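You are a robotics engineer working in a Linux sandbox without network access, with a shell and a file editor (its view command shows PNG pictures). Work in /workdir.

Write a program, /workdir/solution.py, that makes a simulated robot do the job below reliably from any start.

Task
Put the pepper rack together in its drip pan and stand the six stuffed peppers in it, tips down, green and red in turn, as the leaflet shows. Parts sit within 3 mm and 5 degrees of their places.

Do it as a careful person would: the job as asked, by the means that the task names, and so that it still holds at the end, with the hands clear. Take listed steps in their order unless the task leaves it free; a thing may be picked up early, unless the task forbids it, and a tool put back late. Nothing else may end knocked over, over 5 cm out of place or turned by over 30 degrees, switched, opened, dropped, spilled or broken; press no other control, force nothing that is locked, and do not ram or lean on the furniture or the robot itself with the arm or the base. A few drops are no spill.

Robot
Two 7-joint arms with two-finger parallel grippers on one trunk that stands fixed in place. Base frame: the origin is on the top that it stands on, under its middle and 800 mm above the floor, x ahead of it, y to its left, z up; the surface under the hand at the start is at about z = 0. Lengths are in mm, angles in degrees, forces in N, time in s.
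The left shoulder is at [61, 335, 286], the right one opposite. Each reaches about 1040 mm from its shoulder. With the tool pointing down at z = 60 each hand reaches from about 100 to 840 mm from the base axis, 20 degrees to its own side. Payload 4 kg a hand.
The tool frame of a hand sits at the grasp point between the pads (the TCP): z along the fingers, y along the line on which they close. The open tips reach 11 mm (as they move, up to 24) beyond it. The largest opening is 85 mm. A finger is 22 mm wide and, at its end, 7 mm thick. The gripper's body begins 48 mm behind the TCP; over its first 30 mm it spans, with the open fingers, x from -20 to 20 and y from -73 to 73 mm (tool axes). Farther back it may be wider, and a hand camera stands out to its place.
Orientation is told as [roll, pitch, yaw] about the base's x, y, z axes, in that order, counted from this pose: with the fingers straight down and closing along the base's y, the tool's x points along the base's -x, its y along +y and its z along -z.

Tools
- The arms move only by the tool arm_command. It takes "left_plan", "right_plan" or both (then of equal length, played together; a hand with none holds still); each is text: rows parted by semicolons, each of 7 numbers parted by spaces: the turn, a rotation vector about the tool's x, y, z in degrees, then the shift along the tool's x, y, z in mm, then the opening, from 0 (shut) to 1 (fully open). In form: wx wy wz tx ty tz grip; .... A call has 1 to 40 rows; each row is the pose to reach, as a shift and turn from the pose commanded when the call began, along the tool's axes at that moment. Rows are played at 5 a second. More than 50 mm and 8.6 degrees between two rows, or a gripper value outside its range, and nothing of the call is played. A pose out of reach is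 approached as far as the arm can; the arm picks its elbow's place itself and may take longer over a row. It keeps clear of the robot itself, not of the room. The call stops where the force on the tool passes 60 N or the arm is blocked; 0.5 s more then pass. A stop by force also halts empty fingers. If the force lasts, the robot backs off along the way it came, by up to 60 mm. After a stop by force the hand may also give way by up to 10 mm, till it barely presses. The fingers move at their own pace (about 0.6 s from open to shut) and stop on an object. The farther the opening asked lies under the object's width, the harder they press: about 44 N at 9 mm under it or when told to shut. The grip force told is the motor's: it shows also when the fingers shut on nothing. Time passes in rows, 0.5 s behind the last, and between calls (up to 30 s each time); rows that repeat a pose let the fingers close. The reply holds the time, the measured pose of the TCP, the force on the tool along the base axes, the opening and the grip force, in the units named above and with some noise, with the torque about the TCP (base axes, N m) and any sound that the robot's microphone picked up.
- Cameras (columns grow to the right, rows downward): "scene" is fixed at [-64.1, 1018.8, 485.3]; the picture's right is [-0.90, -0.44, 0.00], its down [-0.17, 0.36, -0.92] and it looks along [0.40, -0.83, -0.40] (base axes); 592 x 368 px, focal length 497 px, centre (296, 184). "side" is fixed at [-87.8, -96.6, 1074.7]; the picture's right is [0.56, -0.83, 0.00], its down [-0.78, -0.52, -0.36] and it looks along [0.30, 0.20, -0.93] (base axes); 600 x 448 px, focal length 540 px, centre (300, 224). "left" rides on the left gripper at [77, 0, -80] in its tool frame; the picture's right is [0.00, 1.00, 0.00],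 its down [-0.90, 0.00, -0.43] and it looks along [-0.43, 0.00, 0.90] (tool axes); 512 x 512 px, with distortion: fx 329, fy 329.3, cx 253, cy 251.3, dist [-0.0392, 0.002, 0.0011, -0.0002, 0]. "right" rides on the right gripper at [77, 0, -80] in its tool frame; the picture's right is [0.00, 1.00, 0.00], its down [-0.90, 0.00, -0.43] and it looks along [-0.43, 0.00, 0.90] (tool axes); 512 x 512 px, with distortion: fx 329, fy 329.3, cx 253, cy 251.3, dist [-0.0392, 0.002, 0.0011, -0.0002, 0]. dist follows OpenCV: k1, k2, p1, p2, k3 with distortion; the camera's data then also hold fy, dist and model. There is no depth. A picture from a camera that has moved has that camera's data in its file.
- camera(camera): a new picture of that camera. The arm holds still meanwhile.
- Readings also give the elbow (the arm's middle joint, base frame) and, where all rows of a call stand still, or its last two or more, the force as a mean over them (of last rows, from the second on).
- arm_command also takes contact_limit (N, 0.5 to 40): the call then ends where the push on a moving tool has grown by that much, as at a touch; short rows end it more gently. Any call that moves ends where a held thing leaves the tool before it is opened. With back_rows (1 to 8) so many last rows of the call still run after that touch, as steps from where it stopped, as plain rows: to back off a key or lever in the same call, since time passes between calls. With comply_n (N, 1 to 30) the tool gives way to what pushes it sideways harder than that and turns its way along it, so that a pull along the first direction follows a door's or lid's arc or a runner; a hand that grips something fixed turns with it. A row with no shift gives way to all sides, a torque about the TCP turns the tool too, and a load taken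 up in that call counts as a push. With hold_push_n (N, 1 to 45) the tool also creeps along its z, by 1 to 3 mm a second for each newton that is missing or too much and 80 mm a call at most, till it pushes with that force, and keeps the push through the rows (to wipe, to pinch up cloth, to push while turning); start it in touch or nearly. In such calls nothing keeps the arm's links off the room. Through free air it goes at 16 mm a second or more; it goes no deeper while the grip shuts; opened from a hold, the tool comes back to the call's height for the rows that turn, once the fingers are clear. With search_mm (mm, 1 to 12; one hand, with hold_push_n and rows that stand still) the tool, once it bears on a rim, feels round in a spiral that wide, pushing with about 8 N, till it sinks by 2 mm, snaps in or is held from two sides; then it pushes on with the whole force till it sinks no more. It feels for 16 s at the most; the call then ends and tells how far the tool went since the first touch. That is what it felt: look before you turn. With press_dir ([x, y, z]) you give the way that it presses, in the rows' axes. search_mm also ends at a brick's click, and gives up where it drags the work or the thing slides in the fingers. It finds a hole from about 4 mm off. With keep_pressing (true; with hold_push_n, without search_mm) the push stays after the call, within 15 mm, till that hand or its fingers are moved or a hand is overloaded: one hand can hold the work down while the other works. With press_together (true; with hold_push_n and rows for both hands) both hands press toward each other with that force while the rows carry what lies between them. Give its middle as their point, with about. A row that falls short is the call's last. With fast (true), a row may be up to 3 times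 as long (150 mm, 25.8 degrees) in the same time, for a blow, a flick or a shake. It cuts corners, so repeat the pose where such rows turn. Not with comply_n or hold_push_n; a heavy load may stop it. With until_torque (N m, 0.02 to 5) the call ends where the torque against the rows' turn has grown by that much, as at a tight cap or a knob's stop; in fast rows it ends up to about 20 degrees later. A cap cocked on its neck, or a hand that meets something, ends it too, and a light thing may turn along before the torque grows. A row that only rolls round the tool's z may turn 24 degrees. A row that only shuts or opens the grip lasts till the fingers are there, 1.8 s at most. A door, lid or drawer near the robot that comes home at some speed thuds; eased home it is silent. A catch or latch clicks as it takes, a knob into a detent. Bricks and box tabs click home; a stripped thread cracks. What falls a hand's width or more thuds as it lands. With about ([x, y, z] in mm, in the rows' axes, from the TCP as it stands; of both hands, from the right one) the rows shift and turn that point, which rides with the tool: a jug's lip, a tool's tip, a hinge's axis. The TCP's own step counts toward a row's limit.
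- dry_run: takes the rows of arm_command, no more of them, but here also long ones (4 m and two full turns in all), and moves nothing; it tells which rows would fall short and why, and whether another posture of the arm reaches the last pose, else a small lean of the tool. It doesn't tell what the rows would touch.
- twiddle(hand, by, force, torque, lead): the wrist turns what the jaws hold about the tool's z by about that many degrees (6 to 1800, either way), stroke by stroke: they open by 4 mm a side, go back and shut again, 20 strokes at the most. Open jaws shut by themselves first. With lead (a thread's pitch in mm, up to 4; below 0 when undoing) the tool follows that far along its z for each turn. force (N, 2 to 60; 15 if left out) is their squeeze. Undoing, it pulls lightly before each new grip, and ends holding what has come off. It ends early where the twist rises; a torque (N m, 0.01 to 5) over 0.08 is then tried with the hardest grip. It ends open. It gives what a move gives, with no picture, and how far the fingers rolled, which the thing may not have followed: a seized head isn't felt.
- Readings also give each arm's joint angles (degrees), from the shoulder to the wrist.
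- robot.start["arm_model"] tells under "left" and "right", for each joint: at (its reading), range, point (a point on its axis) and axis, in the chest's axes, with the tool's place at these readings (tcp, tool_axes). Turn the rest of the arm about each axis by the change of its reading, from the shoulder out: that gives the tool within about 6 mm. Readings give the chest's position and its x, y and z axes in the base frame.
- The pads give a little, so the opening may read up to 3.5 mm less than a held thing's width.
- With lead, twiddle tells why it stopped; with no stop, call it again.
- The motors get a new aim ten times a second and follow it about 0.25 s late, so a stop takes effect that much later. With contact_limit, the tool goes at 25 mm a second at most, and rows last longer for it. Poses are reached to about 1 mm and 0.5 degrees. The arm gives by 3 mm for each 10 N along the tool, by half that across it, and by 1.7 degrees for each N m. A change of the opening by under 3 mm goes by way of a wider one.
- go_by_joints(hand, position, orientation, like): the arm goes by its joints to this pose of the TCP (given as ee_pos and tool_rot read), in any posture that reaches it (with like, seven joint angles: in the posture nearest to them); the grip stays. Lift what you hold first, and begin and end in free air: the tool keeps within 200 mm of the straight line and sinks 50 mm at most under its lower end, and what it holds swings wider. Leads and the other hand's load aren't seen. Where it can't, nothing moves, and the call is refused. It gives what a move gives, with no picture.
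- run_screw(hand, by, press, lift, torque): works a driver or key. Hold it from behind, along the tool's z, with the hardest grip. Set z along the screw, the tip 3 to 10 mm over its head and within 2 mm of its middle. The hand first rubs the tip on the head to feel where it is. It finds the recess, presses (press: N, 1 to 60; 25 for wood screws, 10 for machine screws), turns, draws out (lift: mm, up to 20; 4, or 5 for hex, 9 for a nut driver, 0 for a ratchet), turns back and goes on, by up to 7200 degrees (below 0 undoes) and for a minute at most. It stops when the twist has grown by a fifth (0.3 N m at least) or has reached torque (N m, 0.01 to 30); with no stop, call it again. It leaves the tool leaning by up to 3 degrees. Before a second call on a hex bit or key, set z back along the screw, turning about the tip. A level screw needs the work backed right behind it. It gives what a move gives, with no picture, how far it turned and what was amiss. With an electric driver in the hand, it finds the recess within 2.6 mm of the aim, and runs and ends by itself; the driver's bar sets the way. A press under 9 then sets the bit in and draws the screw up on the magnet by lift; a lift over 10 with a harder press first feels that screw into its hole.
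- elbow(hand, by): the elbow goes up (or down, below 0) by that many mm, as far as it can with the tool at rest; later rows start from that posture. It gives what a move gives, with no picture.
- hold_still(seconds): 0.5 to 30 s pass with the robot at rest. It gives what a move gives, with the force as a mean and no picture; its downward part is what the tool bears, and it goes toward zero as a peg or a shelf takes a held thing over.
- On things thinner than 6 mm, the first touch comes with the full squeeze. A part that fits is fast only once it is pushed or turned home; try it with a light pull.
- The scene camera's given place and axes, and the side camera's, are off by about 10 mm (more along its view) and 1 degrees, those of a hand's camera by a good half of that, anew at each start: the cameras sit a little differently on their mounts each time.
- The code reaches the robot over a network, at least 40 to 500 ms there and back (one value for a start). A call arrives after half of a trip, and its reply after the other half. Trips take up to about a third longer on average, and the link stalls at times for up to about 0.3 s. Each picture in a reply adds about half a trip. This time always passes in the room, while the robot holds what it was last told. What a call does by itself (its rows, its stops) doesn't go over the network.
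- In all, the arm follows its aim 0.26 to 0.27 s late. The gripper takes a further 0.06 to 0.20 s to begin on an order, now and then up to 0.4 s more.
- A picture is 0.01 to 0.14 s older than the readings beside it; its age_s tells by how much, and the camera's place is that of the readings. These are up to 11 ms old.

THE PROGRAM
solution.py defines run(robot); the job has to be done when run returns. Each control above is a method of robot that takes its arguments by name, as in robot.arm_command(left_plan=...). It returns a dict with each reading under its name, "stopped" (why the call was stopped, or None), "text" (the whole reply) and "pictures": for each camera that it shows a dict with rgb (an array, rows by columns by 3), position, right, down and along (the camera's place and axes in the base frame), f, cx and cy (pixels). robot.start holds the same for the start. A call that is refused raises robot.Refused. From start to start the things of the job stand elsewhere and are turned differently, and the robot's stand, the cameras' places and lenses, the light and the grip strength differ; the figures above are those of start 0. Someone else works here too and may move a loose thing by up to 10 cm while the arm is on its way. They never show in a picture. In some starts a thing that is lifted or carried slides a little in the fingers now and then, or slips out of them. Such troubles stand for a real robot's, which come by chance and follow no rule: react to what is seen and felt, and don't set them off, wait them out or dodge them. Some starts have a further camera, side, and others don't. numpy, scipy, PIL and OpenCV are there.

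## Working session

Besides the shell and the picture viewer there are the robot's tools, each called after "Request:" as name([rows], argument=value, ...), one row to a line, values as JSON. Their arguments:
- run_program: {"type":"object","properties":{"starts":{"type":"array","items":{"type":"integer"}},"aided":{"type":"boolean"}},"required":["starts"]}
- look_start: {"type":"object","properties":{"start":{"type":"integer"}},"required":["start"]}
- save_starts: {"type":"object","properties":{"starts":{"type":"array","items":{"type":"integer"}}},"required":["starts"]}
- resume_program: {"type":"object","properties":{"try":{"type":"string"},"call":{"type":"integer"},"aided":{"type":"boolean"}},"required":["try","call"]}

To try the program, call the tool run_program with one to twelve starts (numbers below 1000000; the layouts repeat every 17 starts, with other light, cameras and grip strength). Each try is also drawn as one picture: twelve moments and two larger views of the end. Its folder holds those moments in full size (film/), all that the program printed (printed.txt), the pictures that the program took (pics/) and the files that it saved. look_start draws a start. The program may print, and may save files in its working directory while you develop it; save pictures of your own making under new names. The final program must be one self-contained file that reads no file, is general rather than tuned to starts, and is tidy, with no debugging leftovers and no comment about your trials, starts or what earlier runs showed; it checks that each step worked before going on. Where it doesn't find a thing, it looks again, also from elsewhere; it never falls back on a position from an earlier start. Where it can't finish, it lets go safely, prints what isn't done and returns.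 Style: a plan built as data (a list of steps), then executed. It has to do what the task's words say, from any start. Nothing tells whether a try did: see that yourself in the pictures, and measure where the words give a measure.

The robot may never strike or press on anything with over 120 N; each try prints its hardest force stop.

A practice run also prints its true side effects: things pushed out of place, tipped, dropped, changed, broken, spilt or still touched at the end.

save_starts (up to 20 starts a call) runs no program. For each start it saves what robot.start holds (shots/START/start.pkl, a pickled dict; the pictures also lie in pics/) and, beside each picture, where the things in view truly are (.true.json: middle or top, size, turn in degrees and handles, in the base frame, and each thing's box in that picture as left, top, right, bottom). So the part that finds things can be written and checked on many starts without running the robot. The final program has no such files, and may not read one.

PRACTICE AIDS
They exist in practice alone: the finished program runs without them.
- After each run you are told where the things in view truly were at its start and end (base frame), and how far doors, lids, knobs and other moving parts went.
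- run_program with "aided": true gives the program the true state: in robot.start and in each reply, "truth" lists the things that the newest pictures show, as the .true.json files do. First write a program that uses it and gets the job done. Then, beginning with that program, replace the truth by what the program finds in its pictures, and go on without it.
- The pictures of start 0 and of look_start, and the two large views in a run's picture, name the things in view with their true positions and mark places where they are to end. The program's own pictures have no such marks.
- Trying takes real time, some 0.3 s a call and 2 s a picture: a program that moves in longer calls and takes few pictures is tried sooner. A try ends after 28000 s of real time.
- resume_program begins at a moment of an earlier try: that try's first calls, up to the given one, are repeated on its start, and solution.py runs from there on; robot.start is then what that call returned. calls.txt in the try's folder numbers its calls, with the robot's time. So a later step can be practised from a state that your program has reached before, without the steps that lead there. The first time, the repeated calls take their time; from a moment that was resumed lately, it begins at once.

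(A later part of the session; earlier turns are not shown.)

```bash
cd /workdir; cat src/40_arm.py src/50_parts.py
```

```text
# ---------------------------------------------------------------------------------------------
# An arm and its basic moves
# ---------------------------------------------------------------------------------------------

FULL_OPENING = 85.0


class Arm:
    """One arm: its readings, the part in its hand (posed in the tool frame) and its commands."""

    def __init__(self, robot, name):
        self.robot, self.name, self.chain = robot, name, Chain(robot.start, name)
        self.mount, self.other = CAMERA_MOUNT, None
        self.load = self.grip = self.way_out = None
        self._read(robot.start)
        self.aim, self.opening = self.pose, min(self.width, FULL_OPENING)

    def _read(self, reply):
        axes = Rotation.from_euler("xyz", reply[f"{self.name}_tool_rot"], degrees=True).as_matrix()
        self.pose = pose_of(axes, reply[f"{self.name}_ee_pos"]) @ TOOL_DOWN
        self.joints = np.array(reply[f"{self.name}_joint angles"], float)
        self.width = float(reply[f"{self.name}_width"])

    def _call(self, command, target, **arguments):
        """Send a command and take in its reply. Tells whether the command was cut short.

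        Rows count from the commanded pose, which is not told. Short moves land closest to it, so
        their readings do the most to keep the aim true.
        """
        try:
            reply = command(**arguments)
        except self.robot.Refused as refusal:
            raise Trouble(f"the {self.name} arm refused a move: {refusal}") from refusal
        self._read(reply)
        self.other._read(reply)
        short = any("out of reach" in key for key in reply)
        trust = 1 if short or reply["stopped"] else 0.6 if 3 < distance(target, self.aim) < 40 else 0.15
        self.aim = between(target, self.pose, trust)
        for arm in (self, self.other):
            if arm.load and arm.width < arm.opening + 1:
                lost, arm.load = arm.load, None
                raise Trouble(f"the {lost.kind.name} slipped out of the {arm.name} hand")
        if short:
            raise Trouble(f"the {self.name} arm fell short of its aim")
        return bool(reply["stopped"])

    def _rows(self, poses, step):
        """Rows of at most a step each along some poses: as many as one call takes, and the poses left over."""
        marks = np.array([np.zeros(6)] + [untwist(inverse(self.aim) @ pose) for pose in poses])
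        count = 1 + max(1, np.argmax(np.r_[np.linalg.norm(marks[1:, :3], axis=1) > 170, True]))
        changes = np.diff(marks[:count], axis=0)
        lengths = np.maximum(np.linalg.norm(changes[:, :3], axis=1) / 8, np.linalg.norm(changes[:, 3:], axis=1) / step)
        ends = np.r_[0, np.cumsum(lengths + 1e-6)]
        stops = np.linspace(0, ends[-1], int(np.ceil(ends[-1])) + 1)[1:39]
        rows = np.transpose([np.interp(stops, ends, column) for column in marks[:count].T])
        return rows, poses[int((ends[1:] < stops[-1] + 1e-9).sum()):]

    def _play(self, rows, **options):
        plan = "; ".join(" ".join(f"{value:.3f}" for value in (*row, self.opening / FULL_OPENING)) for row in rows)
        return self._call(self.robot.arm_command, self.aim @ twist(rows[-1]), **{f"{self.name}_plan": plan}, **options)

    def move(self, *poses, step=40.0):
        """Go through free air, in straight lines from pose to pose."""
        while len(poses):
            rows, poses = self._rows(poses, step)
            if self._play(rows if len(poses) else np.r_[rows, rows[-1:], rows[-1:]]):
                raise Trouble(f"the {self.name} arm was stopped on its way")

    def come_down(self, goal, height):
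        """Go to some height over a goal by two short moves, which set the aim true."""
        for extra in (7, 0):
            self.move(raised(goal, height + extra))

    def feel(self, *poses, force, step=4.0):
        """Go slowly through some poses, up to a touch of the given force. Tells whether there was one."""
        while len(poses):
            rows, poses = self._rows(poses, step)
            if self._play(rows, contact_limit=force):
                return True
        return False

    def work_in(self, goal, figure, push):
        """While a part bears on a rim above its goal, press it down lightly and slide it along ever wider figures."""
        for size in (1, 1.5, 2):
            if self.pose[2, 3] > goal[2, 3] + 2.5:
                shifts = ((goal - self.aim)[:3, 3] + np.r_[size * figure, np.zeros((3, 3))]) * (X + Y) @ self.aim[:3, :3]
                self._play(np.c_[0 * shifts, shifts], hold_push_n=push, press_dir=(-self.aim[2, :3]).tolist())
                self.aim = raised(self.aim, self.pose[2, 3] - self.aim[2, 3])
                note("worked in", size, (self.pose - goal)[:3, 3])

    def centre_load(self, goal):
        """Nudge the part in the hand sideways till it is over a goal."""
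        for _ in range(3):
            error = (goal - self.carried().pose)[:3, 3] * (X + Y)
            if np.linalg.norm(error) > 0.8:
                self.move(shift(0.8 * error) @ self.aim)

    def back_out(self):
        """Return to free air from close work."""
        if self.way_out:
            self.move(*self.way_out, step=15.0)
        self.way_out = None

    def swing(self, posture):
        """Go by the joints to a posture."""
        target = self.chain.forward(posture[None])[0][0]
        angles = Rotation.from_matrix((target @ TOOL_DOWN)[:3, :3]).as_euler("xyz", degrees=True)
        if self._call(self.robot.go_by_joints, target, hand=self.name, position=target[:3, 3].tolist(),
                      orientation=angles.tolist(), like=posture.tolist()):
            raise Trouble(f"the {self.name} arm was stopped on its way")
        self._call(self.robot.hold_still, self.aim, seconds=0.5)

    def set_fingers(self, opening):
        if abs(opening - self.opening) > 0.5:
            self.opening = opening
            self._play(np.zeros((2, 6)))

    def let_go(self):
        self.load = None
        self.set_fingers(self.grip.opening)

    def look(self):
        return Picture(self.robot.camera(camera=self.name)["pictures"][self.name], self)

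    def balls(self, posture=None):
        """Balls for the links and the hand, as the arm stands or in another posture."""
        tools, points, _ = self.chain.forward((self.joints if posture is None else posture)[None])
        return np.r_[self.chain.link_balls(points)[0], moved_balls(tools[0], hand_balls(self.width))]

    def carried(self):
        """The part in the hand, posed in the base frame."""
        return replace(self.load, pose=self.pose @ self.load.pose)


# ---------------------------------------------------------------------------------------------
# Choosing postures and routes
# ---------------------------------------------------------------------------------------------

SWIVELS = (-50, -25, 0, 25)
TRAVEL_MARGIN = 18.0
TABLE_TOP = block((-500, 1500), (-1500, 1500), (-100, 0))
MAST = block((-150, 85), (-50, 50), (0, 125)), block((-150, 30), (-40, 40), (0, 900))
BEHIND_AND_BESIDE = block((-400, -120), (-1500, 1500), (0, 900)), block((-400, 1500), (-1200, -800), (0, 900))


class Planner:
    """Rates the courses that an arm might take among the room's furniture and the things on the table.

    A course is a list of tool poses: the arm travels to the first and goes on in straight lines.
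    An arm that is alone has only the other arm's foot to keep clear of.
    """

    def __init__(self, arm, furniture, things, grip=None, load=None, alone=False):
        self.arm, self.chain = arm, arm.chain
        self.furniture, self.things = [*MAST, *BEHIND_AND_BESIDE, *furniture], [TABLE_TOP, *things]
        self.hand = np.r_[hand_balls(grip.opening + 4), hand_balls(grip.width)] if grip else hand_balls(arm.width)
        load = load or arm.load
        self.load = moved_balls(load.pose, load.kind.balls) if load else np.zeros((0, 4))
        self.others = arm.other.balls()[:6 if alone else None] * [1, 1, 1, 1.25]

    def gaps(self, postures, with_load):
        """For each posture: the room left towards furniture and robot, and towards table and things."""
        tools, points, _ = self.chain.forward(postures)
        links, hand = self.chain.link_balls(points), moved_balls(tools, np.r_[self.hand, self.load])
        moving = np.concatenate([links[:, 7:], hand], axis=1)
        wide = [box.gap(moving) - 8 for box in self.furniture]
        wide += [gap_between(moving, self.others), gap_between(hand, links[:, :10]) - 12]
        bare = moving if with_load else moving[:, :moving.shape[1] - len(self.load)]
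        return np.min(wide, axis=0), np.min([box.gap(bare) for box in self.things], axis=0)

    def hand_room(self, tools):
        """For each tool pose: the room between the bare hand and whatever is on the table."""
        hand = moved_balls(tools, self.hand)
        return np.min([box.gap(hand) for box in self.things], axis=0)

    def _costs(self, postures, courses):
        """The cost of going along each course from a posture at its start: infinite where it can't be done."""
        worst = np.full((3, len(postures)), np.inf)
        for index in range(courses.shape[1]):
            postures, reached = self.chain.follow(postures, courses[:, index], 5 if index else 1)
            play = np.where(reached, self.chain.play(postures), -1)
            worst = np.minimum(worst, [play, *self.gaps(postures, False)])
        play, wide, close = worst
        costs = np.maximum(14 - play, 0) / 2 + np.maximum(40 - wide, 0) / 8 + np.maximum(4 - close, 0) / 2
        return np.where((play > 3) & (wide > 0) & (close > 0.3), costs, np.inf)

    def rate(self, courses):
        """For each course: its cost, in about the seconds that it takes, and the best posture to start it in."""
        courses = np.repeat(np.array(courses), len(SWIVELS), axis=0)
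        swivels = np.resize(SWIVELS, len(courses))
        postures, reached = self.chain.solve(courses[:, 0], swivels)
        costs = np.abs(postures - self.arm.joints).max(axis=1) / 40 + np.abs(swivels + 10) / 40
        usable = reached & (self.chain.play(postures) > 3)
        costs[~usable] = np.inf
        if usable.any():
            costs[usable] += self._costs(postures[usable], courses[usable])
        best = costs.reshape(-1, len(SWIVELS)).argmin(axis=1) + np.arange(0, len(costs), len(SWIVELS))
        return costs[best], postures[best]

    def _clear(self, path):
        gaps = np.min(self.gaps(path, True), axis=0) - TRAVEL_MARGIN
        left, ahead = (np.cumsum(np.r_[0, np.abs(np.diff(way, axis=0)).max(axis=1)]) for way in (path, path[::-1]))
        allowed = np.minimum(np.minimum(gaps[0] + left / 2, gaps[-1] + ahead[::-1] / 2) - 2, 0)
        return (gaps >= allowed).all() and self.chain.play(path[1:]).min() > min(2, self.chain.play(path[0]) - 1)

    def _detours(self, posture):
        """A posture, and some near it with the tool raised, drawn back or taken towards the arm's own side."""
        tool = self.chain.forward(posture[None])[0][0]
        aside = np.sign(self.chain.points[0, 1]) * Y
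        offsets = [50 * Z, -100 * tool[:3, 2], 120 * Z, 110 * aside + 30 * Z, 110 * (aside - X) + 60 * Z, 220 * Z]
        postures, reached = self.chain.follow(np.tile(posture, (len(offsets), 1)),
                                              np.array([shift(offset) @ tool for offset in offsets]), 8)
        return [[]] + [[detour] for detour in postures[reached]]

    def _routes(self, goal):
        """Lists of postures from here to a goal, the shortest first."""
        start = self.arm.joints
        homes = [[]] + [[np.r_[0, 5, 0, 105, 0, 70, roll]] for roll in np.linspace(start[6], goal[6], 3)]
        routes = [[start, *out, *home, *back, goal]
                  for out, home, back in product(self._detours(start), homes, self._detours(goal))]
        return sorted(routes, key=lambda route: np.linalg.norm(np.diff(route, axis=0), axis=1).sum() + 5 * len(route))

    def _glides(self, tools, course, goal):
        """Whether rows along some tool poses keep clear and end in a posture about as good as the goal."""
        path = [self.arm.joints]
        for tool in tools:
            posture, reached = self.chain.follow(path[-1][None], tool, 2)
            if not reached[0]:
                return False
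            path.append(posture[0])
        got, planned = self._costs(np.array([path[-1], goal]), np.array([course, course]))
        elbows = self.chain.forward(np.array([path[-1], goal]))[1][:, 3]
        return self._clear(np.array(path)) and got < planned + 2.5 and np.linalg.norm(elbows[0] - elbows[1]) < 170

    def travel(self, courses, extra_costs=0.0):
        """Go to the start of the best course that can be reached. Returns its index."""
        costs, postures = self.rate(courses)
        costs = costs + extra_costs
        for index in np.argsort(costs)[:min(8, np.isfinite(costs).sum())]:
            for route in self._routes(postures[index]):
                stretches = [np.linspace(first, second, int(np.abs(second - first).max() / 3) + 2)[1:]
                             for first, second in zip(route, route[1:])]
                path = np.concatenate([route[:1], *stretches])
                if not self._clear(path):
                    continue
                tools = [*self.chain.forward(path[1:])[0][:-1], courses[index][0]]
                if self._glides(tools, courses[index], route[-1]):
                    self.arm.move(*tools)
                else:
                    for posture in route[1:]:
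                        self.arm.swing(posture)
                return index
        raise NoWay(f"the {self.arm.name} arm has no clear way to its goal")


def viewpoint(target, reach, yaw, slant):
    """The tool pose whose camera sees a point from some way off, looking down at a slant from the vertical."""
    tool = turn(yaw * Z) @ TOOL_DOWN @ turn((CAMERA_TILT - slant - 5) * Y)
    spot = carry(tool @ CAMERA_MOUNT @ turn(5 * X), reach * Z)
    return shift(target - spot) @ tool


# ---------------------------------------------------------------------------------------------
# The things on the table
# ---------------------------------------------------------------------------------------------

LYING = turn(90 * X)
FROM_THE_SIDE = pose_of([[0, 1, 0], [0, 0, -1], [-1, 0, 0]], (0, 0, 0))
END_TO_END = FROM_THE_SIDE @ turn(90 * Z)
EITHER_WAY = (0, 180)
DARK_ON_WOOD = np.array([1.0, 0.0, -1.0])
WHITE_ON_WOOD = np.array([0.0, -0.3, -0.5])
SHINY = np.array([0.0, 0.0, -0.5])
CREAM_ON_SKIN = np.array([0.0, -0.2, -0.1])


@dataclass(eq=False)
class Grip:
    """A way to hold a part: the finger tips reach some depth past a point on it.

    The tool may lean about the line on which the fingers close, be offset across that line, be
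    flipped about its own axis, and spin about the part's. Round a thin part the tips feel a little
    farther, for whatever it lies on.
    """
    point: tuple
    axes: np.ndarray
    width: float
    opening: float
    squeeze: float
    depths: tuple
    leans: tuple = (0,)
    offsets: tuple = (0,)
    flips: tuple = (0,)
    spins: tuple = (0,)
    farther: float = 0.0

    def tool(self, depth, lean=0, offset=0, flip=0, spin=0):
        """The tool's pose in the part's frame."""
        tilt = np.radians(abs(lean))
        beyond = (depth - 10 * np.sin(tilt)) / np.cos(tilt) - finger_reach(self.width)
        return (turn(spin * Z) @ shift(self.point) @ self.axes @ shift(offset * X) @ turn(flip * Z) @ turn(lean * Y)
                @ shift(beyond * Z))

    def choices(self):
        """The tool poses on offer, and for each a cost that grows as it gets less plain."""
        options = np.array(list(product(self.depths, self.leans, self.offsets, self.flips, self.spins)), float)
        costs = self.depths[0] - options[:, 0] + np.abs(options[:, [1, 2, 4]]).sum(axis=1) / 8
        return np.array([self.tool(*option) for option in options]), costs


@dataclass(eq=False)
class Kind:
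    """A kind of thing: its outline, the boxes that it fills, and the balls that it fills when carried.

    A part is seated by its top grip. From its side grip it can be passed to the other hand's top
    grip, for which it is offered in certain poses. Spare grips only serve to lift it out of a tight place.
    """
    name: str
    shape: Shape
    boxes: list
    balls: np.ndarray = None
    top_grip: Grip = None
    side_grip: Grip = None
    offerings: list = field(default_factory=lambda: [shift(110 * Z) @ turn(tilt * X) for tilt in (42, 52)])
    spare_grips: tuple = ()
    seat_turns: tuple = EITHER_WAY
    clearance: float = 0.0

    def grips(self):
        return [grip for grip in (self.top_grip, self.side_grip, *self.spare_grips) if grip]


@dataclass(eq=False)
class Thing:
    """A thing on the table or in a hand. One that is not sure needs a closer look."""
    kind: Kind
    pose: np.ndarray
    colour: str = ""
    sure: bool = True

    def boxes(self):
        return [box.moved(self.pose) for box in self.kind.boxes]

    def solids(self):
        return [carry(self.pose, solid) for solid in self.kind.shape.solids]

    def middle(self):
        return self.boxes()[0].pose[:3, 3]


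def rounded_rectangle(length, width, radius, z):
    corners = grid((radius - length / 2, length / 2 - radius), (radius - width / 2, width / 2 - radius), [0])
    return (corners[:, None] + ring(radius, z, 24)).reshape(-1, 3)


def turned_solid(*profile):
    return np.concatenate([ring(radius, z) for z, radius in profile])


def clear_rim(points, eye):
    """The pan's rim where it is not seen against the shadow at its foot."""
    outward = unit(points[:, :2] - np.clip(points[:, :2], (-135, -45), (135, 45)))
    return (points[:, 2] > 16) & (((eye - points)[:, :2] * outward).sum(axis=1) < 0.03 * eye[2])


PAN = Kind("pan", Shape([np.r_[rounded_rectangle(299.8, 119.8, 14.3, 17.1), rounded_rectangle(291.8, 111.8, 10.3, 1)]],
                        contrast=DARK_ON_WOOD, shown=clear_rim),
           [block((-150, 150), (-60, 60), (0, 4))]
           + [block((-150, 150), (y - 3, y + 3), (0, 18)) for y in (-57, 57)]
           + [block((x - 3, x + 3), (-60, 60), (0, 18)) for x in (-147, 147)]
           + [block((x - 7, x + 7), (-29, 29), (0, 19)) for x in (-126, 126)])
PAN_FLOOR = 4.0
SOCKET_TOP = 19.0

BOARD_TOP = 8.0
HOLDERS = [place(x, -60, BOARD_TOP, 90) for x in (-50, 50)]
RACK_BOARD = Kind("rack board", Shape([grid((-145, 145), (-110, 110), [BOARD_TOP])], contrast=WHITE_ON_WOOD),
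                  [block((-145, 145), (-110, 110), (0, BOARD_TOP))]
                  + [block((-29, 29), (-7.5, 7.5), (0, 12)).moved(holder) for holder in HOLDERS]
                  + [block((x - 5, x + 5), (27, 73), (BOARD_TOP, 26)) for x in (-72, 72)])
PEPPER_BOARD = Kind("pepper board", Shape([grid((-125, 125), (-125, 125), [BOARD_TOP])], contrast=WHITE_ON_WOOD),
                    [block((-125, 125), (-125, 125), (0, BOARD_TOP))])

LEAFLET_LEAN = turn(26.7 * Y)
LEAFLET_DEPTH = 193.0
LEAFLET = Kind("leaflet", Shape([carry(LEAFLET_LEAN, grid((0, 1), (-210, 210), (0, 297)))]),
               [block((0, 130), (-212, 212), (0, 299)).moved(LEAFLET_LEAN)])

LEG_HEIGHT = 72.0
FLAT_DEPTHS = (6, 4, 2.5, 1.5, 1, 0.3)
LEG = Kind("leg",
           Shape([grid((-23, 23), (-2, 2), (2, 56.5)),
                  np.r_[grid((-11, 11), (-2, 2), (56, 66)), grid((-7, 7), (-1, 1), [LEG_HEIGHT])]]),
           [block((-23, 23), (-2, 2), (0, 56)), block((-11, 11), (-2, 2), (56, LEG_HEIGHT))],
           np.c_[grid((-14, 14), [0], (9, 28, 47)), np.full(6, 11)],
           top_grip=Grip((0, 0, 55), TOOL_DOWN, 4, 30, 0, (12,), (0, -9, 9, -16, 16, -23, 23, -30, 30, -42, 42), flips=EITHER_WAY),
           side_grip=Grip((0, 0, 28), FROM_THE_SIDE, 46, 55, 30, FLAT_DEPTHS, (0, -10, -20, 10), (0, 6, -6, 12, -12, 18), farther=4),
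           spare_grips=(Grip((0, 0, 30), FROM_THE_SIDE, 46, 52, 30, FLAT_DEPTHS, (0, -20, 20), (0, -12, -22, 12, 24),
                             EITHER_WAY, (0, -12, 12), 4),
                        Grip((0, 0, 36), END_TO_END, 72, 80, 55, FLAT_DEPTHS, (0, -20, 20), (0, -6, 6), EITHER_WAY, farther=4)),
           clearance=32)
LYING_LEG = Shape([solid[solid[:, 1] > 0] for solid in LEG.shape.solids])
EDGEWISE_LEG = Shape([], [grid([23], (-2, 2), (2, 56)), grid([11], (-2, 2), (56, 66))], contrast=SHINY)
STANDING_LEG = replace(LEG.shape, shown=lambda points, eye: points[:, 2] > 14)
LEG_TOP = Shape([], [grid((side * 11, side * 23), (-2, 2), [56]) for side in (-1, 1)] + [grid((-7, 7), (-1.1, 1.1), [LEG_HEIGHT])],
                contrast=SHINY)


def plain_edges(points, eye):
    """The plate's edges, but not its open ends, nor its sides from so close that their seams mislead."""
    sides = np.abs(points[:, 1]) > 27.5
    return np.where(sides, np.linalg.norm(points - eye, axis=1) > 220, points[:, 2] > -3)


HOLES = (-90, -54, -18, 18, 54, 90)
SLOT = 126.0
PLATE_TOP = 62.0
PLATE = Kind("plate",
             Shape([grid(np.linspace(-138, 138, 15), (-28, 28), (-12, 0))],
                   holes=[[ring(13.5, z) + x * X for z in (0, -2)] for x in HOLES]
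                   + [[grid((x - 2.75, x + 2.75), (-11.75, 11.75), [z]) for z in (0, -2)] for x in (-SLOT, SLOT)],
                   through=True, shown=plain_edges),
             [block((-138, 138), (-28, 28), (-12, 0))],
             np.c_[grid(np.linspace(-128, 128, 9), (-18, 18), [-4]), np.full(18, 13)],
             top_grip=Grip((0, 0, -4), TOOL_DOWN, 56, 68, 34, (12, 9, 6, 4), (0, -12, 12, -22, 22), (0, -12, 12, -24, 24), EITHER_WAY),
             side_grip=Grip((0, 0, -12), np.eye(4), 56, 66, 34, (10, 8), (0, -12, 12), (32, -32), EITHER_WAY),
             offerings=[shift(200 * Z) @ turn(90 * X) @ turn(spin * Z) for spin in EITHER_WAY],
             spare_grips=(Grip((0, 0, -4), TOOL_DOWN, 56, 63, 34, (6, 3, 1), (0, -25, 25), (0, -45, 45, -70, 70), EITHER_WAY),
                          Grip((0, 27, -12), np.eye(4), 2, 20, 0, (8.5,), (0, -12, 12), (0,), EITHER_WAY, EITHER_WAY, 3)),
             clearance=55)
CHANNEL = replace(PLATE.shape, shown=None, solids=[grid(np.linspace(-138, 138, 15), ys, (z, 0))
                                                   for ys, z in (((-28, 28), -2), ((-28, -26), -12), ((26, 28), -12))])
UPSIDE_DOWN = shift(-2 * Z) @ turn(180 * X)
PLATE_FACE = Shape([], [grid(np.linspace(-138, 138, 15), (-28, 28), [0])], PLATE.shape.holes[:6], shown=plain_edges)

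PEPPER_RADIUS = 16.5
PEPPER_TIP = -32.5
STUFFING = ring(10.3, 37.8)
PEPPER = Kind("pepper",
              Shape([turned_solid((PEPPER_TIP, 0.8), (-31, 2.9), (-29, 5), (-26, 6.5), (-22, 8.2), (-17, 9.8), (-11, 11.1),
                                  (1, 11.8)),
                     turned_solid((1, 16.2), (23, 16.2)),
                     turned_solid((23, 14.2), (33, 14.2), (36.3, 13.6), (37.8, 11), (40.5, 3))],
                    holes=[[STUFFING, STUFFING]]),
              [block((-16.5, 16.5), (-16.5, 16.5), (0, 22.5)), block((-14, 14), (-14, 14), (22.5, 41)),
               block((-11, 11), (-11, 11), (PEPPER_TIP, 0))],
              np.array([(0, 0, -22, 11), (0, 0, 5, 18), (0, 0, 25, 18)], float),
              top_grip=Grip((0, 0, 33), TOOL_DOWN, 29, 47, 23, (8.5,), flips=EITHER_WAY),
              side_grip=Grip((0, 0, 7), FROM_THE_SIDE, 32.5, 55, 27, (9.5, 6), (0, -10, -18, -26, -33, 10), spins=(0, -18, 18)),
              spare_grips=(Grip((0, 0, 12), FROM_THE_SIDE, 32.5, 44, 27, (9, 6, 3), (0, -25, 25, -45, 45), (0, 6, -6),
                                EITHER_WAY, (0, -20, 20)),
                           Grip((0, 0, 4), END_TO_END, 73, 84, 67, (10, 7), flips=EITHER_WAY,
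                                spins=(0, -20, 20, -35, 35, -50, 50, -62, 62))),
              seat_turns=(0, 180, -20, 20, 160, 200), clearance=80)
PEPPER_TOP = Shape([], [ring(10.55, 37.8)], contrast=CREAM_ON_SKIN)


@dataclass(eq=False)
class Seat:
    """A part's place in the rack, in the pan's frame."""
    kind: Kind
    pose: np.ndarray
    colour: str = ""


LEG_SEATS = [Seat(LEG, place(x, 0, PAN_FLOOR, 90)) for x in (-SLOT, SLOT)]
PLATE_SEAT = Seat(PLATE, shift(PLATE_TOP * Z))
PEPPER_SEATS = [Seat(PEPPER, shift(x, 0, PLATE_TOP), colour) for x, colour in zip(HOLES, ("green", "red") * 3)]
SEATS = [*LEG_SEATS, PLATE_SEAT, *PEPPER_SEATS]


def alike(things, like):
    """Those of some things or seats that are of the same kind and colour as another."""
    return [thing for thing in things if (thing.kind, thing.colour) == (like.kind, like.colour)]
```

```bash
cd /workdir; cat src/60_search.py src/70_table.py
```

```text
# ---------------------------------------------------------------------------------------------
# Searching the table
# ---------------------------------------------------------------------------------------------

CELL = 2.5
MAP_X, MAP_Y = np.arange(40, 840, CELL), np.arange(-700, 760, CELL)
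EDGE_BINS = 8


def colour_classes(rgb):
    red, green, blue = np.moveaxis(rgb, -1, 0)
    total = np.maximum(red + green + blue, 1)
    warmth, share = (red - blue) / total, (green - blue) / np.maximum(red - blue, 1)
    grey = (np.abs(warmth) < 0.11) & (green < 1.15 * red)
    return {"wood": (warmth > 0.14) & (share > 0.25) & (share < 0.6) & (red < 1.9 * green),
            "grey": grey, "dark": grey & (total < 270), "pale": grey & (total > 330),
            "green": (green > 1.1 * red) & (green > 1.2 * blue),
            "red": (red > 1.65 * green) & (share < 0.13) & (red > 50),
            "bacon": (warmth > 0.08) & (red > 140) & (share > 0.11) & (share < 0.31)}


def bright_lines(rgb):
    return np.clip(cv2.morphologyEx(rgb[..., 2].copy(), cv2.MORPH_TOPHAT, np.ones((5, 5))) / 50, 0, 1)


def edge_classes(rgb):
    """For each of some directions: how clearly an edge faces that way."""
    smooth = cv2.GaussianBlur(rgb, (0, 0), 0.6)
    along_x, along_y = (cv2.Sobel(smooth, cv2.CV_32F, *order) / 8 for order in ((0, 1), (1, 0)))
    doubled = ((along_x + 1j * along_y) ** 2).mean(axis=2)
    strength = np.clip(np.abs(doubled) ** 0.5 / 5 - 0.4, 0, 1)
    return {index: strength * np.cos(np.angle(doubled) - 2 * np.pi * index / EDGE_BINS) for index in range(EDGE_BINS)}


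def edge_bin(angles):
    return np.round(np.asarray(angles) / 180 * EDGE_BINS).astype(int) % EDGE_BINS


class TopView:
    """Pictures laid onto a level plane, as maps of colour classes and of edge directions."""

    def __init__(self, pictures, height, hidden_by=()):
        self.height = height
        points = np.dstack(np.meshgrid(MAP_X, MAP_Y, [height], indexing="ij"))
        sums, weights = {}, 1e-9
        for picture in pictures:
            pixels = np.clip(picture.project(points), -9, 999)
            seen = picture.sample(picture.free_view(hidden_by), pixels)
            weight = seen * (300 / np.linalg.norm(points - picture.camera[:3, 3], axis=2)).astype(np.float32) ** 6
            rgb = picture.sample(picture.rgb, pixels)
            for name, layer in {**colour_classes(rgb), **edge_classes(rgb), "line": bright_lines(rgb)}.items():
                sums[name] = sums.get(name, 0) + weight * layer
            weights = weights + weight
        self.layers = {name: (layer / weights).astype(np.float32) for name, layer in sums.items()}

    def search(self, pattern, yaws, least, count=1, near=None):
        """The poses where a pattern scores best, and no less than some least score: anywhere, or near a point.

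        A pattern lists (layer, weight, points). Points on the layer "edge" carry the angle of their normal.
        """
        border = int(max(np.linalg.norm(points[:, :2], axis=1).max() for _, _, points in pattern) / CELL) + 2
        padded = {name: np.pad(cv2.GaussianBlur(layer, (0, 0), 0.7), border) for name, layer in self.layers.items()}
        best, best_yaw = np.zeros((2, len(MAP_X), len(MAP_Y)), np.float32)
        for yaw in yaws:
            score = np.zeros_like(best)
            for layer, weight, points in pattern:
                cells = np.round(carry(turn(yaw * Z), points)[:, :2] / CELL).astype(int) + border
                names = edge_bin(points[:, 2] + yaw) if layer == "edge" else [layer] * len(points)
                total = np.zeros_like(best)
                for name, (row, column) in zip(names, cells):
                    total += padded[name][row:row + len(MAP_X), column:column + len(MAP_Y)]
                score += total * (weight / len(points))
            best_yaw[score > best] = yaw
            best = np.maximum(best, score)
        if near is not None:
            best[np.hypot(MAP_X[:, None] - near[0], MAP_Y - near[1]) > 70] = 0
        poses = []
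        while len(poses) < count and best.max() >= least:
            row, column = np.unravel_index(best.argmax(), best.shape)
            poses.append(place(MAP_X[row], MAP_Y[column], self.height, best_yaw[row, column]))
            cv2.circle(best, (int(column), int(row)), int(27 / CELL), 0, -1)
        return poses

    def far_edge(self):
        """How far ahead the table top reaches, at the least, where its end is in sight."""
        wood = cv2.blur(self.layers["wood"], (41, 3)) > 0.6
        ends = MAP_X[::-1][wood[::-1].argmax(axis=0)]
        return float(np.percentile(ends[wood.any(axis=0) & (np.abs(MAP_Y + 150) < 250)], 60))


def frame_points(length, width, spacing=14.0):
    """Points round a rectangle, each with the angle of its normal."""
    xs, ys = (np.linspace(-side / 2, side / 2, int(side / spacing) + 2)[1:-1] for side in (length, width))
    return np.r_[grid(xs, (-width / 2, width / 2), [90]), grid((-length / 2, length / 2), ys, [0])]


def slab_pattern(layer, length, width):
    return [(layer, 0.5, frame_points(length - 14, width - 14)), ("wood", 0.5, frame_points(length + 16, width + 16))]


def pepper_pattern(colour):
    """A pepper lying with the middle of its bacon band at the origin and its stem end towards -y."""
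    return [(colour, 0.45, np.r_[grid((-5, 0, 5), (17, 23, 29), [0]), grid([0], [35], [0])]),
            (colour, 0.3, grid((-8, 0, 8), (-17, -22), [0])),
            ("bacon", 0.25, grid((-10, 0, 10), (-5, 0, 5), [0])),
            (colour, -0.4, np.r_[grid((-9, 0, 9), (-4, 4, -35), [0]), grid((-17, 17), (23, 35), [0])])]


PLATE_PATTERN = [("edge", 0.5, np.c_[np.concatenate([ring(13.5, 0, 8) + x * X for x in HOLES])[:, :2], np.arange(48) * 45]),
                 ("edge", 0.25, frame_points(276, 56)),
                 ("grey", 0.25, grid(np.linspace(-130, 130, 11), (-21, 21), [0]))]
FLAT_LEG_PATTERN = [("edge", 0.5, np.r_[grid((-23, 23), range(-18, 30, 8), [0]), grid(range(-16, 17, 8), [32], [90])]),
                    ("edge", 0.3, np.r_[grid((-19, -15, 15, 19), [-24], [90]), grid((-11, 11), (-28, -32), [0]),
                                        grid((-3, 3), [-40], [90])]),
                    ("grey", 0.2, np.r_[grid((-17, 0, 17), (-18, 4, 26), [0]), grid((-4, 4), [-31], [0])])]
EDGEWISE_LEG_PATTERN = [("line", 1.0, grid([0], range(-24, 25, 6), [0])), ("line", -0.7, grid([0], (-66, -58, 36, 44), [0])),
                        ("edge", 0.3, grid((-3, 3), range(-24, 25, 8), [0])), ("edge", -0.3, grid((-3, 3), (-60, 40), [0]))]
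LEAFLET_PATTERN = [("pale", 0.4, grid((8, 16), np.linspace(-200, 200, 21), [0])),
                   ("wood", 0.4, grid([-7], np.linspace(-200, 200, 21), [0])),
                   ("wood", 0.2, grid((0, 8), (-224, 224), [0]))]


@dataclass
class Clue:
    """How to find a kind of thing: by a level pattern at some height, on which the thing has a certain pose.

    A part that has strayed may have the pattern at other heights, and tilted about its x and y axes.
    """
    kind: Kind
    pattern: list
    height: float
    yaws: range
    least: float
    pose: np.ndarray
    play: tuple
    colour: str = ""
    count: int = 1
    stray_heights: tuple = ()
    stray_tilts: tuple = ()
    shape: Shape = None

    def guesses(self, pictures, hidden_by=(), near=None):
        spots = TopView(pictures, self.height, hidden_by).search(self.pattern, self.yaws, self.least, self.count, near)
        return [Thing(self.kind, spot @ self.pose, self.colour) for spot in spots]

    def refit(self, pose, pictures, hidden_by=(), reaches=(8, 5, 3, 2), play=None):
        return fit_shape(self.shape or self.kind.shape, pose, pictures, play or self.play, reaches, hidden_by, inverse(self.pose))

    def locate(self, near, pictures, hidden_by):
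        """The best fit, in any pose near some point, to close pictures from several sides."""
        poses = []
        for picture in pictures:
            eye = picture.camera[:3, 3]
            for thing in self.guesses([picture], hidden_by, near)[:2]:
                spot = thing.pose @ inverse(self.pose)
                ray = (eye - spot[:3, 3]) / (eye[2] - self.height)
                poses += [shift((height - self.height) * ray) @ spot @ turn((*tilt, 0)) @ self.pose
                          for height, tilt in product(self.stray_heights, self.stray_tilts)]
        masks = [picture.free_view(hidden_by) for picture in pictures]
        poses.sort(key=lambda pose: -closeness(self.shape or self.kind.shape, pose, pictures, masks))
        play = (8, 8 * (self.kind is not PEPPER), 5, 5, 5, 5)
        return best_of([self.refit(pose, pictures, hidden_by, (10, 6, 4, 3, 2), play) for pose in poses[:12]])


ON_THE_TABLE = (0, 0, 3, 6, 6, 0)
PAN_CLUE = Clue(PAN, slab_pattern("dark", 296, 116), 12, range(0, 180, 3), 0.6, shift(-12 * Z), ON_THE_TABLE)
RACK_BOARD_CLUE = Clue(RACK_BOARD, slab_pattern("pale", 290, 220), 8, range(0, 180, 3), 0.6, shift(-8 * Z), ON_THE_TABLE)
PEPPER_BOARD_CLUE = Clue(PEPPER_BOARD, slab_pattern("pale", 250, 250), 8, range(0, 90, 3), 0.6, shift(-8 * Z), ON_THE_TABLE)
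LEAFLET_CLUE = Clue(LEAFLET, LEAFLET_PATTERN, 0, range(-44, 45, 2), 0.4, np.eye(4), ON_THE_TABLE)
FLAT_LEG_CLUE = Clue(LEG, FLAT_LEG_PATTERN, 10, range(0, 360, 5), 0.3, LYING @ shift(0, -2, -32), (0, 0, 4, 4, 4, 0), count=3,
                     stray_heights=(4, 8, 12, 18, 25, 32), stray_tilts=tuple(product((0, -15, 15), repeat=2)),
                     shape=LYING_LEG)
EDGEWISE_LEG_CLUE = Clue(LEG, EDGEWISE_LEG_PATTERN, 50, range(0, 360, 5), 0.5, LYING @ turn(90 * Z) @ shift(-23, 0, -28),
                         (2, 2, 4, 4, 4, 2), count=4, stray_heights=(46, 51, 56, 62),
                         stray_tilts=tuple(product((0, -15, 15, -30, 30), (0, -20, 20))), shape=EDGEWISE_LEG)
PLATE_CLUES = [Clue(PLATE, PLATE_PATTERN, height, range(0, 180, 2), 0.3, np.eye(4), (2, 2, 2, 5, 5, 5), count=2,
                    stray_heights=(height - 7, height, height + 7), stray_tilts=tuple(product((0, -15, 15), (0, -6, 6, -13, 13))))
               for height in (17, 35, 53, 71)]
UPTURNED_PLATE_CLUE = replace(PLATE_CLUES[0], height=6, pose=UPSIDE_DOWN, stray_heights=(2, 7, 12, 20), shape=CHANNEL)
PEPPER_CLUES = [Clue(PEPPER, pepper_pattern(colour), 22, range(0, 360, 10), 0.4, LYING @ shift(-11 * Z), (2, 0, 8, 4, 4, 0.7),
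                     colour, 3, (17, 21, 25, 33, 45, 60, 72, 80), tuple((tilt, 0) for tilt in (0, -15, 15, -35, 35)))
                for colour in ("green", "red")]


def clues_to(part):
    """The clues that suit a part as it lies."""
    if part.kind is LEG:
        return [EDGEWISE_LEG_CLUE if abs(part.pose[2, 0]) > 0.6 else FLAT_LEG_CLUE]
    if part.kind is PLATE and slope(part.pose) > 90:
        return [UPTURNED_PLATE_CLUE]
    return alike(PLATE_CLUES + PEPPER_CLUES, part)


def nearest_turn(pose, like):
    """Of a pose and its half turn about z, the one that is turned more like another."""
    return pose if pose[:3, 0] @ like[:3, 0] >= 0 else pose @ HALF_TURN


# ---------------------------------------------------------------------------------------------
# Setting the cameras true
# ---------------------------------------------------------------------------------------------

def adjust_mounts(landmarks, sightings, reach):
    """Move the cameras on their mounts, and the landmarks on the table, till the sighted edges agree.

    A sighting is a landmark and its match in a picture.
    """
    arms = list(dict.fromkeys(match.picture.arm for _, match in sightings))
    play = np.r_[np.tile([1, 1, 1, 6, 6, 10], len(arms)), np.tile([0, 0, 3, 10, 10, 0], len(landmarks))]

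    def posed(values):
        changes = [twist(six) for six in (values * play).reshape(-1, 6)]
        return ({arm: CAMERA_MOUNT @ change for arm, change in zip(arms, changes)},
                {thing: thing.pose @ change for thing, change in zip(landmarks, changes[len(arms):])})

    def residuals(values):
        mounts, poses = posed(values)
        return np.concatenate([match.gaps(poses[thing], match.picture.tool @ mounts[match.picture.arm]) * match.weights
                               for thing, match in sightings])

    start = np.concatenate([untwist(inverse(CAMERA_MOUNT) @ arm.mount) for arm in arms])
    values = np.r_[start / play[:len(start)], np.zeros(6 * len(landmarks))]
    mounts, poses = posed(narrow_down(residuals, values, reach))
    for arm, mount in mounts.items():
        arm.mount = mount
    for thing, pose in poses.items():
        thing.pose = pose


def calibrate_cameras(pan, boards, pictures):
    """Find how the hand cameras truly sit, from pictures of the pan and the boards."""
    sightings = []
    for picture in pictures:
        fit = fit_shape(PAN.shape, pan.pose, [picture], (2, 2, 4, 10, 10, 20), (30, 20, 12, 6, 3, 2))
        if fit.good(0.45, 120):
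            sightings.append((pan, Match(picture, PAN.shape, fit.pose, 2, picture.free_view())))
    if any(sum(match.picture.arm is picture.arm for _, match in sightings) < 2 for picture in pictures):
        raise Trouble("the pan was not seen well enough to set the cameras true")
    adjust_mounts([pan], sightings, 30)
    for reach in (10, 5, 3, 2):
        sightings = [(thing, Match(picture, thing.kind.shape, thing.pose, reach, picture.free_view()))
                     for thing in (pan, *boards) for picture in pictures]
        sightings = [(thing, match) for thing, match in sightings if len(match.points) > 25]
        adjust_mounts([pan, *boards], sightings, reach)
    shares = [match.agreeing(pan.pose) / match.count for thing, match in sightings if thing is pan and match.count > 120]
    if min(shares) < 0.4:
        raise Trouble("the pictures of the pan do not agree")


# ---------------------------------------------------------------------------------------------
# What is known about the table
# ---------------------------------------------------------------------------------------------

NEAREST_WALL = 610.0
LEAFLET_ZONE = block((470, 900), (80, 900), (0, 275))
WORK_ZONE = block((100, 900), (-600, 700), (0, 80))
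SIDE_LEANS = [turn(lean * X) for lean in (0, -4, 4, -8, 8)]
JAMS = [turn(end * Z) @ shift((14 * np.tan(np.radians(lean)) - 23.5) * X) @ turn(-lean * Y) @ shift(23 * X)
        for end, lean in product(EITHER_WAY, (12, 24, 36))]
SEATED_LOOKS = {LEG: (LEG_TOP, (2, 0.3, 0.3, 0.7, 0.5, 1)),
                PLATE: (PLATE_FACE, (0.5, 1, 0.7, 2, 1.5, 4)),
                PEPPER: (PEPPER_TOP, (0, 0, 0, 3, 3, 2))}
SEAT_TOLERANCE = 4.0
SEAT_TILT = 5.0


def solids_of(things):
    return [solid for thing in things for solid in thing.solids()]


def fit_in_slot(pose, stances, pictures, hidden_by=()):
    """The fit of a leg that stands in a holder or a socket: its outline shows in the one, its top in the other."""
    return best_of([fit_shape(shape, pose @ stance, pictures, (2, 2, 1, 0.5, 1.5, 0.3), (5, 3, 2), hidden_by)
                    for stance, shape in product(stances, (STANDING_LEG, LEG_TOP))])


def pepper_colour(pictures, points):
    """Which of the peppers' colours shows most where some points lie."""
    samples = np.concatenate([picture.sample(picture.rgb, picture.project(points)[None]) for picture in pictures])
    classes = colour_classes(samples)
    return max(("green", "red"), key=lambda colour: classes[colour].mean())


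class Table:
    """The things as last seen. The parts in the rack are kept by their seats, posed in the pan's frame."""

    def __init__(self):
        self.pan = self.rack_board = self.pepper_board = self.leaflet = None
        self.wall = NEAREST_WALL
        self.loose, self.placed = [], {}
        self.stocked_holders = list(HOLDERS)

    def boards(self):
        return [board for board in (self.rack_board, self.pepper_board) if board]

    def rack(self, but=None):
        return [Thing(seat.kind, self.pan.pose @ pose, seat.colour) for seat, pose in self.placed.items() if seat is not but]

    def furniture(self):
        wall = block((self.wall, 1500), (-1500, 1500), (0, 900))
        return [wall, *(self.leaflet.boxes() if self.leaflet else [LEAFLET_ZONE])]

    def obstacles(self, but=None):
        if self.pan is None:
            return [WORK_ZONE]
        things = [self.pan, *self.boards(), *self.rack(), *(part for part in self.loose if part.sure or part.kind is not LEG)]
        return [box for thing in things if thing is not but for box in thing.boxes()]

    def covers(self, but=None):
        """The solids of the parts that may hide something."""
        return solids_of([*self.rack(), *(part for part in self.loose if part.sure and part is not but)])

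    def ground(self, point):
        """The height of what a thing would lie on at some point."""
        spot = np.r_[point[:2], 1, 0][None]
        return max([0.0] + [2 * base.kind.boxes[0].half[2] for base in (self.pan, *self.boards())
                            if base.boxes()[0].gap(spot) < 0])

    def target(self, seat):
        """Where a part has to go: peppers go by the plate as it sits."""
        in_pan = seat.pose
        if seat.kind is PEPPER:
            in_pan = self.placed[PLATE_SEAT] @ inverse(PLATE_SEAT.pose) @ seat.pose
        return self.pan.pose @ in_pan

    def missing(self, like):
        """How many parts of some sort are neither in the rack nor known for sure."""
        known = len(alike(self.placed, like)) + sum(part.sure for part in alike(self.loose, like))
        return max(len(alike(SEATS, like)) - known, 0)

    def remove(self, part):
        self.loose.remove(part)
        if part.kind is LEG and self.rack_board:
            self.stocked_holders = [holder for holder in self.stocked_holders
                                    if distance(self.rack_board.pose @ holder, part.pose) > 10]

    # From high up

    def _find(self, clue, known, pictures):
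        hidden_by = solids_of(picture.arm.other.carried() for picture in pictures[:1] if picture.arm.other.load)
        for thing in clue.guesses(pictures, hidden_by):
            pose = clue.refit(thing.pose, pictures, hidden_by, (12, 8, 5, 3)).pose
            return replace(thing, pose=nearest_turn(pose, known.pose) if known else pose)
        return None

    def find_pan(self, pictures):
        pan = self._find(PAN_CLUE, self.pan, pictures)
        if pan is None:
            raise Trouble("the pan is not in sight")
        self.pan = pan

    def find_fixtures(self, pictures):
        """Find the pan, the boards, the leaflet and the wall."""
        self.find_pan(pictures)
        self.rack_board = self._find(RACK_BOARD_CLUE, self.rack_board, pictures) or self.rack_board
        self.pepper_board = self._find(PEPPER_BOARD_CLUE, self.pepper_board, pictures) or self.pepper_board
        if self.leaflet is None:
            self.leaflet = next(iter(LEAFLET_CLUE.guesses(pictures)), None)
            self.wall = max(NEAREST_WALL, TopView(pictures, 0).far_edge() - 10)

    def find_parts(self, pictures):
        """Find the parts that are not in the rack."""
        self.loose = []
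        hidden_by = self.covers() + (self.leaflet.solids() if self.leaflet else [])
        if self.missing(PLATE_SEAT):
            fit = best_of([clue.refit(part.pose, pictures, hidden_by)
                           for clue in PLATE_CLUES for part in clue.guesses(pictures, hidden_by)])
            self._add(Thing(PLATE, fit.pose), fit, 0.9)
        for clue in filter(self.missing, PEPPER_CLUES):
            for part in clue.guesses(pictures, hidden_by):
                part.pose[2, 3] = self.ground(part.pose[:3, 3]) + PEPPER_RADIUS
                self._add(part, clue.refit(part.pose, pictures, self.covers()), 0.75)
        if self.rack_board and self.missing(FLAT_LEG_CLUE):
            self._find_legs_in_holders(pictures)
        if self.missing(FLAT_LEG_CLUE):
            leads = [part.pose for clue in (FLAT_LEG_CLUE, EDGEWISE_LEG_CLUE) for part in clue.guesses(pictures, hidden_by + self.covers())]
            leads += [self.target(seat) for seat in LEG_SEATS if seat not in self.placed]
            self.loose += [Thing(LEG, lead, sure=False) for lead in leads]

    def _add(self, part, fit, agreement=np.inf):
        note("found", part.colour, part.kind.name, fmt(fit.pose), fit)
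        if fit.good(0.25, 8):
            self.loose.append(replace(part, pose=fit.pose, sure=fit.good(agreement, 20)))

    def _find_legs_in_holders(self, pictures):
        def fits_on(board):
            return [fit_shape(STANDING_LEG, board @ holder, pictures, (0.5, 0, 0.5, 0.5, 0.5, 0), (3, 2), self.covers())
                    for holder in HOLDERS]

        board = self.rack_board
        if len(self.stocked_holders) == len(HOLDERS):
            board.pose = max(board.pose, board.pose @ HALF_TURN,
                             key=lambda pose: sum((fit.agreement - 0.5) * fit.count for fit in fits_on(pose)) + 8 * pose[0, 1])
        self.loose += [Thing(LEG, board.pose @ holder, sure=any(holder is other for other in self.stocked_holders))
                       for holder in HOLDERS]

    # From close by

    def locate(self, part, pictures):
        """Find how a doubtful part truly lies, if it is there at all."""
        if part.kind is LEG and slope(part.pose) < 45:
            fit = fit_in_slot(part.pose, SIDE_LEANS + JAMS, pictures, self.covers())
        else:
            fit = best_of([clue.locate(part.middle(), pictures, self.covers()) for clue in clues_to(part)])
        if part.kind is PLATE and any(corner[2] < self.ground(corner) - 5 for corner in PLATE.boxes[0].moved(fit.pose).corners()):
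            fit = UPTURNED_PLATE_CLUE.locate(part.middle(), pictures, self.covers())
        note("locate", part.kind.name, fmt(part.pose), "->", fmt(fit.pose), fit)
        if fit.good(0.8, 50) if part.kind is LEG and slope(part.pose) > 45 else fit.good(0.66):
            part.pose, part.sure = fit.pose, True
            if part.kind is LEG and abs(part.pose[2, 1]) > 0.7:
                self._settle(part, pictures)

    def _resting(self, leg, inset):
        """The pose in which a lying leg, less some inset, rests on whatever is under it."""
        points = carry(leg.pose, np.r_[grid(np.linspace(inset - 23, 23 - inset, 16), [0], np.linspace(inset, 56 - inset, 19)),
                                       grid((inset - 9, 0, 9 - inset), [0], np.linspace(58, LEG_HEIGHT - inset, 5))])
        levels = np.arange(0, 50, 0.25)
        probes = np.pad(points[:, None] * (X + Y) + levels[:, None] * Z, [(0, 0), (0, 0), (0, 1)])[:, :, None]
        solid = np.min([box.gap(probes) for box in (TABLE_TOP, *self.obstacles(leg))], axis=0) <= 0
        heights = (levels * solid * (levels < points[:, 2:] + 6)).max(axis=1)
        middle = carry(leg.pose, 31 * Z)
        *slopes, height = linprog(Z, -((points - middle) * (X + Y) + Z), -heights, bounds=(None, None)).x
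        normal = unit(Z - np.r_[slopes, 0]) * np.sign(leg.pose[2, 1])
        tipping = turn(np.degrees(np.cross(leg.pose[:3, 1], normal)))
        return shift(*middle[:2], height + 2) @ tipping @ shift(-middle) @ leg.pose

    def _settle(self, leg, pictures):
        """Correct the height and the tilt of a lying leg, which pictures tell only roughly."""
        fit = best_of([FLAT_LEG_CLUE.refit(self._resting(leg, inset), pictures, self.covers(leg), (3, 2))
                       for inset in (1, 3.5)])
        note("settled", fmt(fit.pose), "roll %.1f" % np.degrees(np.arcsin(fit.pose[2, 0])), fit)
        if fit.good(0.65):
            leg.pose = fit.pose

    def confirm(self, part, picture):
        """Measure a loose part anew from where the hand hovers over it."""
        if part.kind is LEG and slope(part.pose) < 45:
            fit = fit_in_slot(part.pose, SIDE_LEANS, [picture])
        elif part.kind is PEPPER and slope(part.pose) < 45:
            fit = fit_shape(PEPPER_TOP, part.pose, [picture], SEATED_LOOKS[PEPPER][1])
        else:
            fit = clues_to(part)[0].refit(part.pose, [picture], self.covers(part), (12, 8, 5, 3, 2))
        note("confirm", part.kind.name, fmt(part.pose), "->", fmt(fit.pose), fit)
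        skin = carry(fit.pose, np.r_[grid((-4, 0, 4), [0], (-8, -14, -20)), ring(12.3, 35, 8)])
        if fit.count >= 12 and (not fit.good(0.5, 12) or distance(fit.pose, part.pose) > 10
                                or part.colour and pepper_colour([picture], skin) != part.colour):
            self.remove(part)
            raise Trouble(f"the {part.kind.name} is no longer where it was")
        part.pose = fit.pose

    def sight_pan(self, pictures, hidden_by=(), tolerance=6.0):
        fit = PAN_CLUE.refit(self.pan.pose, pictures, solids_of([*self.rack(), *self.loose]) + list(hidden_by))
        note("confirm pan", fmt(self.pan.pose), "->", fmt(fit.pose), fit)
        if not fit.good(0.55) or distance(fit.pose, self.pan.pose) > tolerance:
            raise Trouble("the pan is no longer where it was")
        return fit.pose

    def measure(self, seat, pictures, hidden_by=()):
        """The fit of a part that may sit in a seat."""
        shape, play = SEATED_LOOKS[seat.kind]
        covers = {LEG: [part for part in self.loose if part.kind is PLATE],
                  PLATE: [thing for thing in self.rack() if thing.kind is PEPPER], PEPPER: []}[seat.kind]
        fit = fit_shape(shape, self.target(seat), pictures, play, (6, 4, 3, 2), solids_of(covers) + list(hidden_by))
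        note("measure", seat.kind.name, fmt(inverse(self.target(seat)) @ fit.pose), fit)
        return fit

    def _check(self, seat, pictures):
        """Keep a seat's part if it sits as it should, or can't be seen. Any other part there counts as loose."""
        fit = best_of([self.measure(seat, [picture]) for picture in pictures])
        if fit.count < 12:
            return
        there, error = fit.good(0.6, 12), inverse(self.target(seat)) @ fit.pose
        colour = seat.colour and pepper_colour(pictures, carry(fit.pose, ring(12.3, 37, 16)))
        if there or seat in self.placed:
            self.loose = [part for part in self.loose if part.kind is not seat.kind or distance(part.pose, fit.pose) > 20]
        if there and colour == seat.colour and np.abs(error[:3, 3]).max() <= SEAT_TOLERANCE and slope(error) <= SEAT_TILT:
            self.placed[seat] = inverse(self.pan.pose) @ fit.pose
        elif self.placed.pop(seat, None) is not None or there:
            self.loose.append(Thing(seat.kind, fit.pose, colour, sure=there and seat.kind is PEPPER))

    def inspect(self, pictures):
        """Find out which seats hold their parts. A plate that sits well has both legs under it."""
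        self.pan.pose = self.sight_pan(pictures)
        self._check(PLATE_SEAT, pictures)
        if PLATE_SEAT in self.placed:
            self.placed = {seat: seat.pose for seat in LEG_SEATS} | self.placed
        else:
            self.placed = {seat: pose for seat, pose in self.placed.items() if seat.kind is LEG}
        for seat in PEPPER_SEATS if PLATE_SEAT in self.placed else LEG_SEATS:
            self._check(seat, pictures)
```

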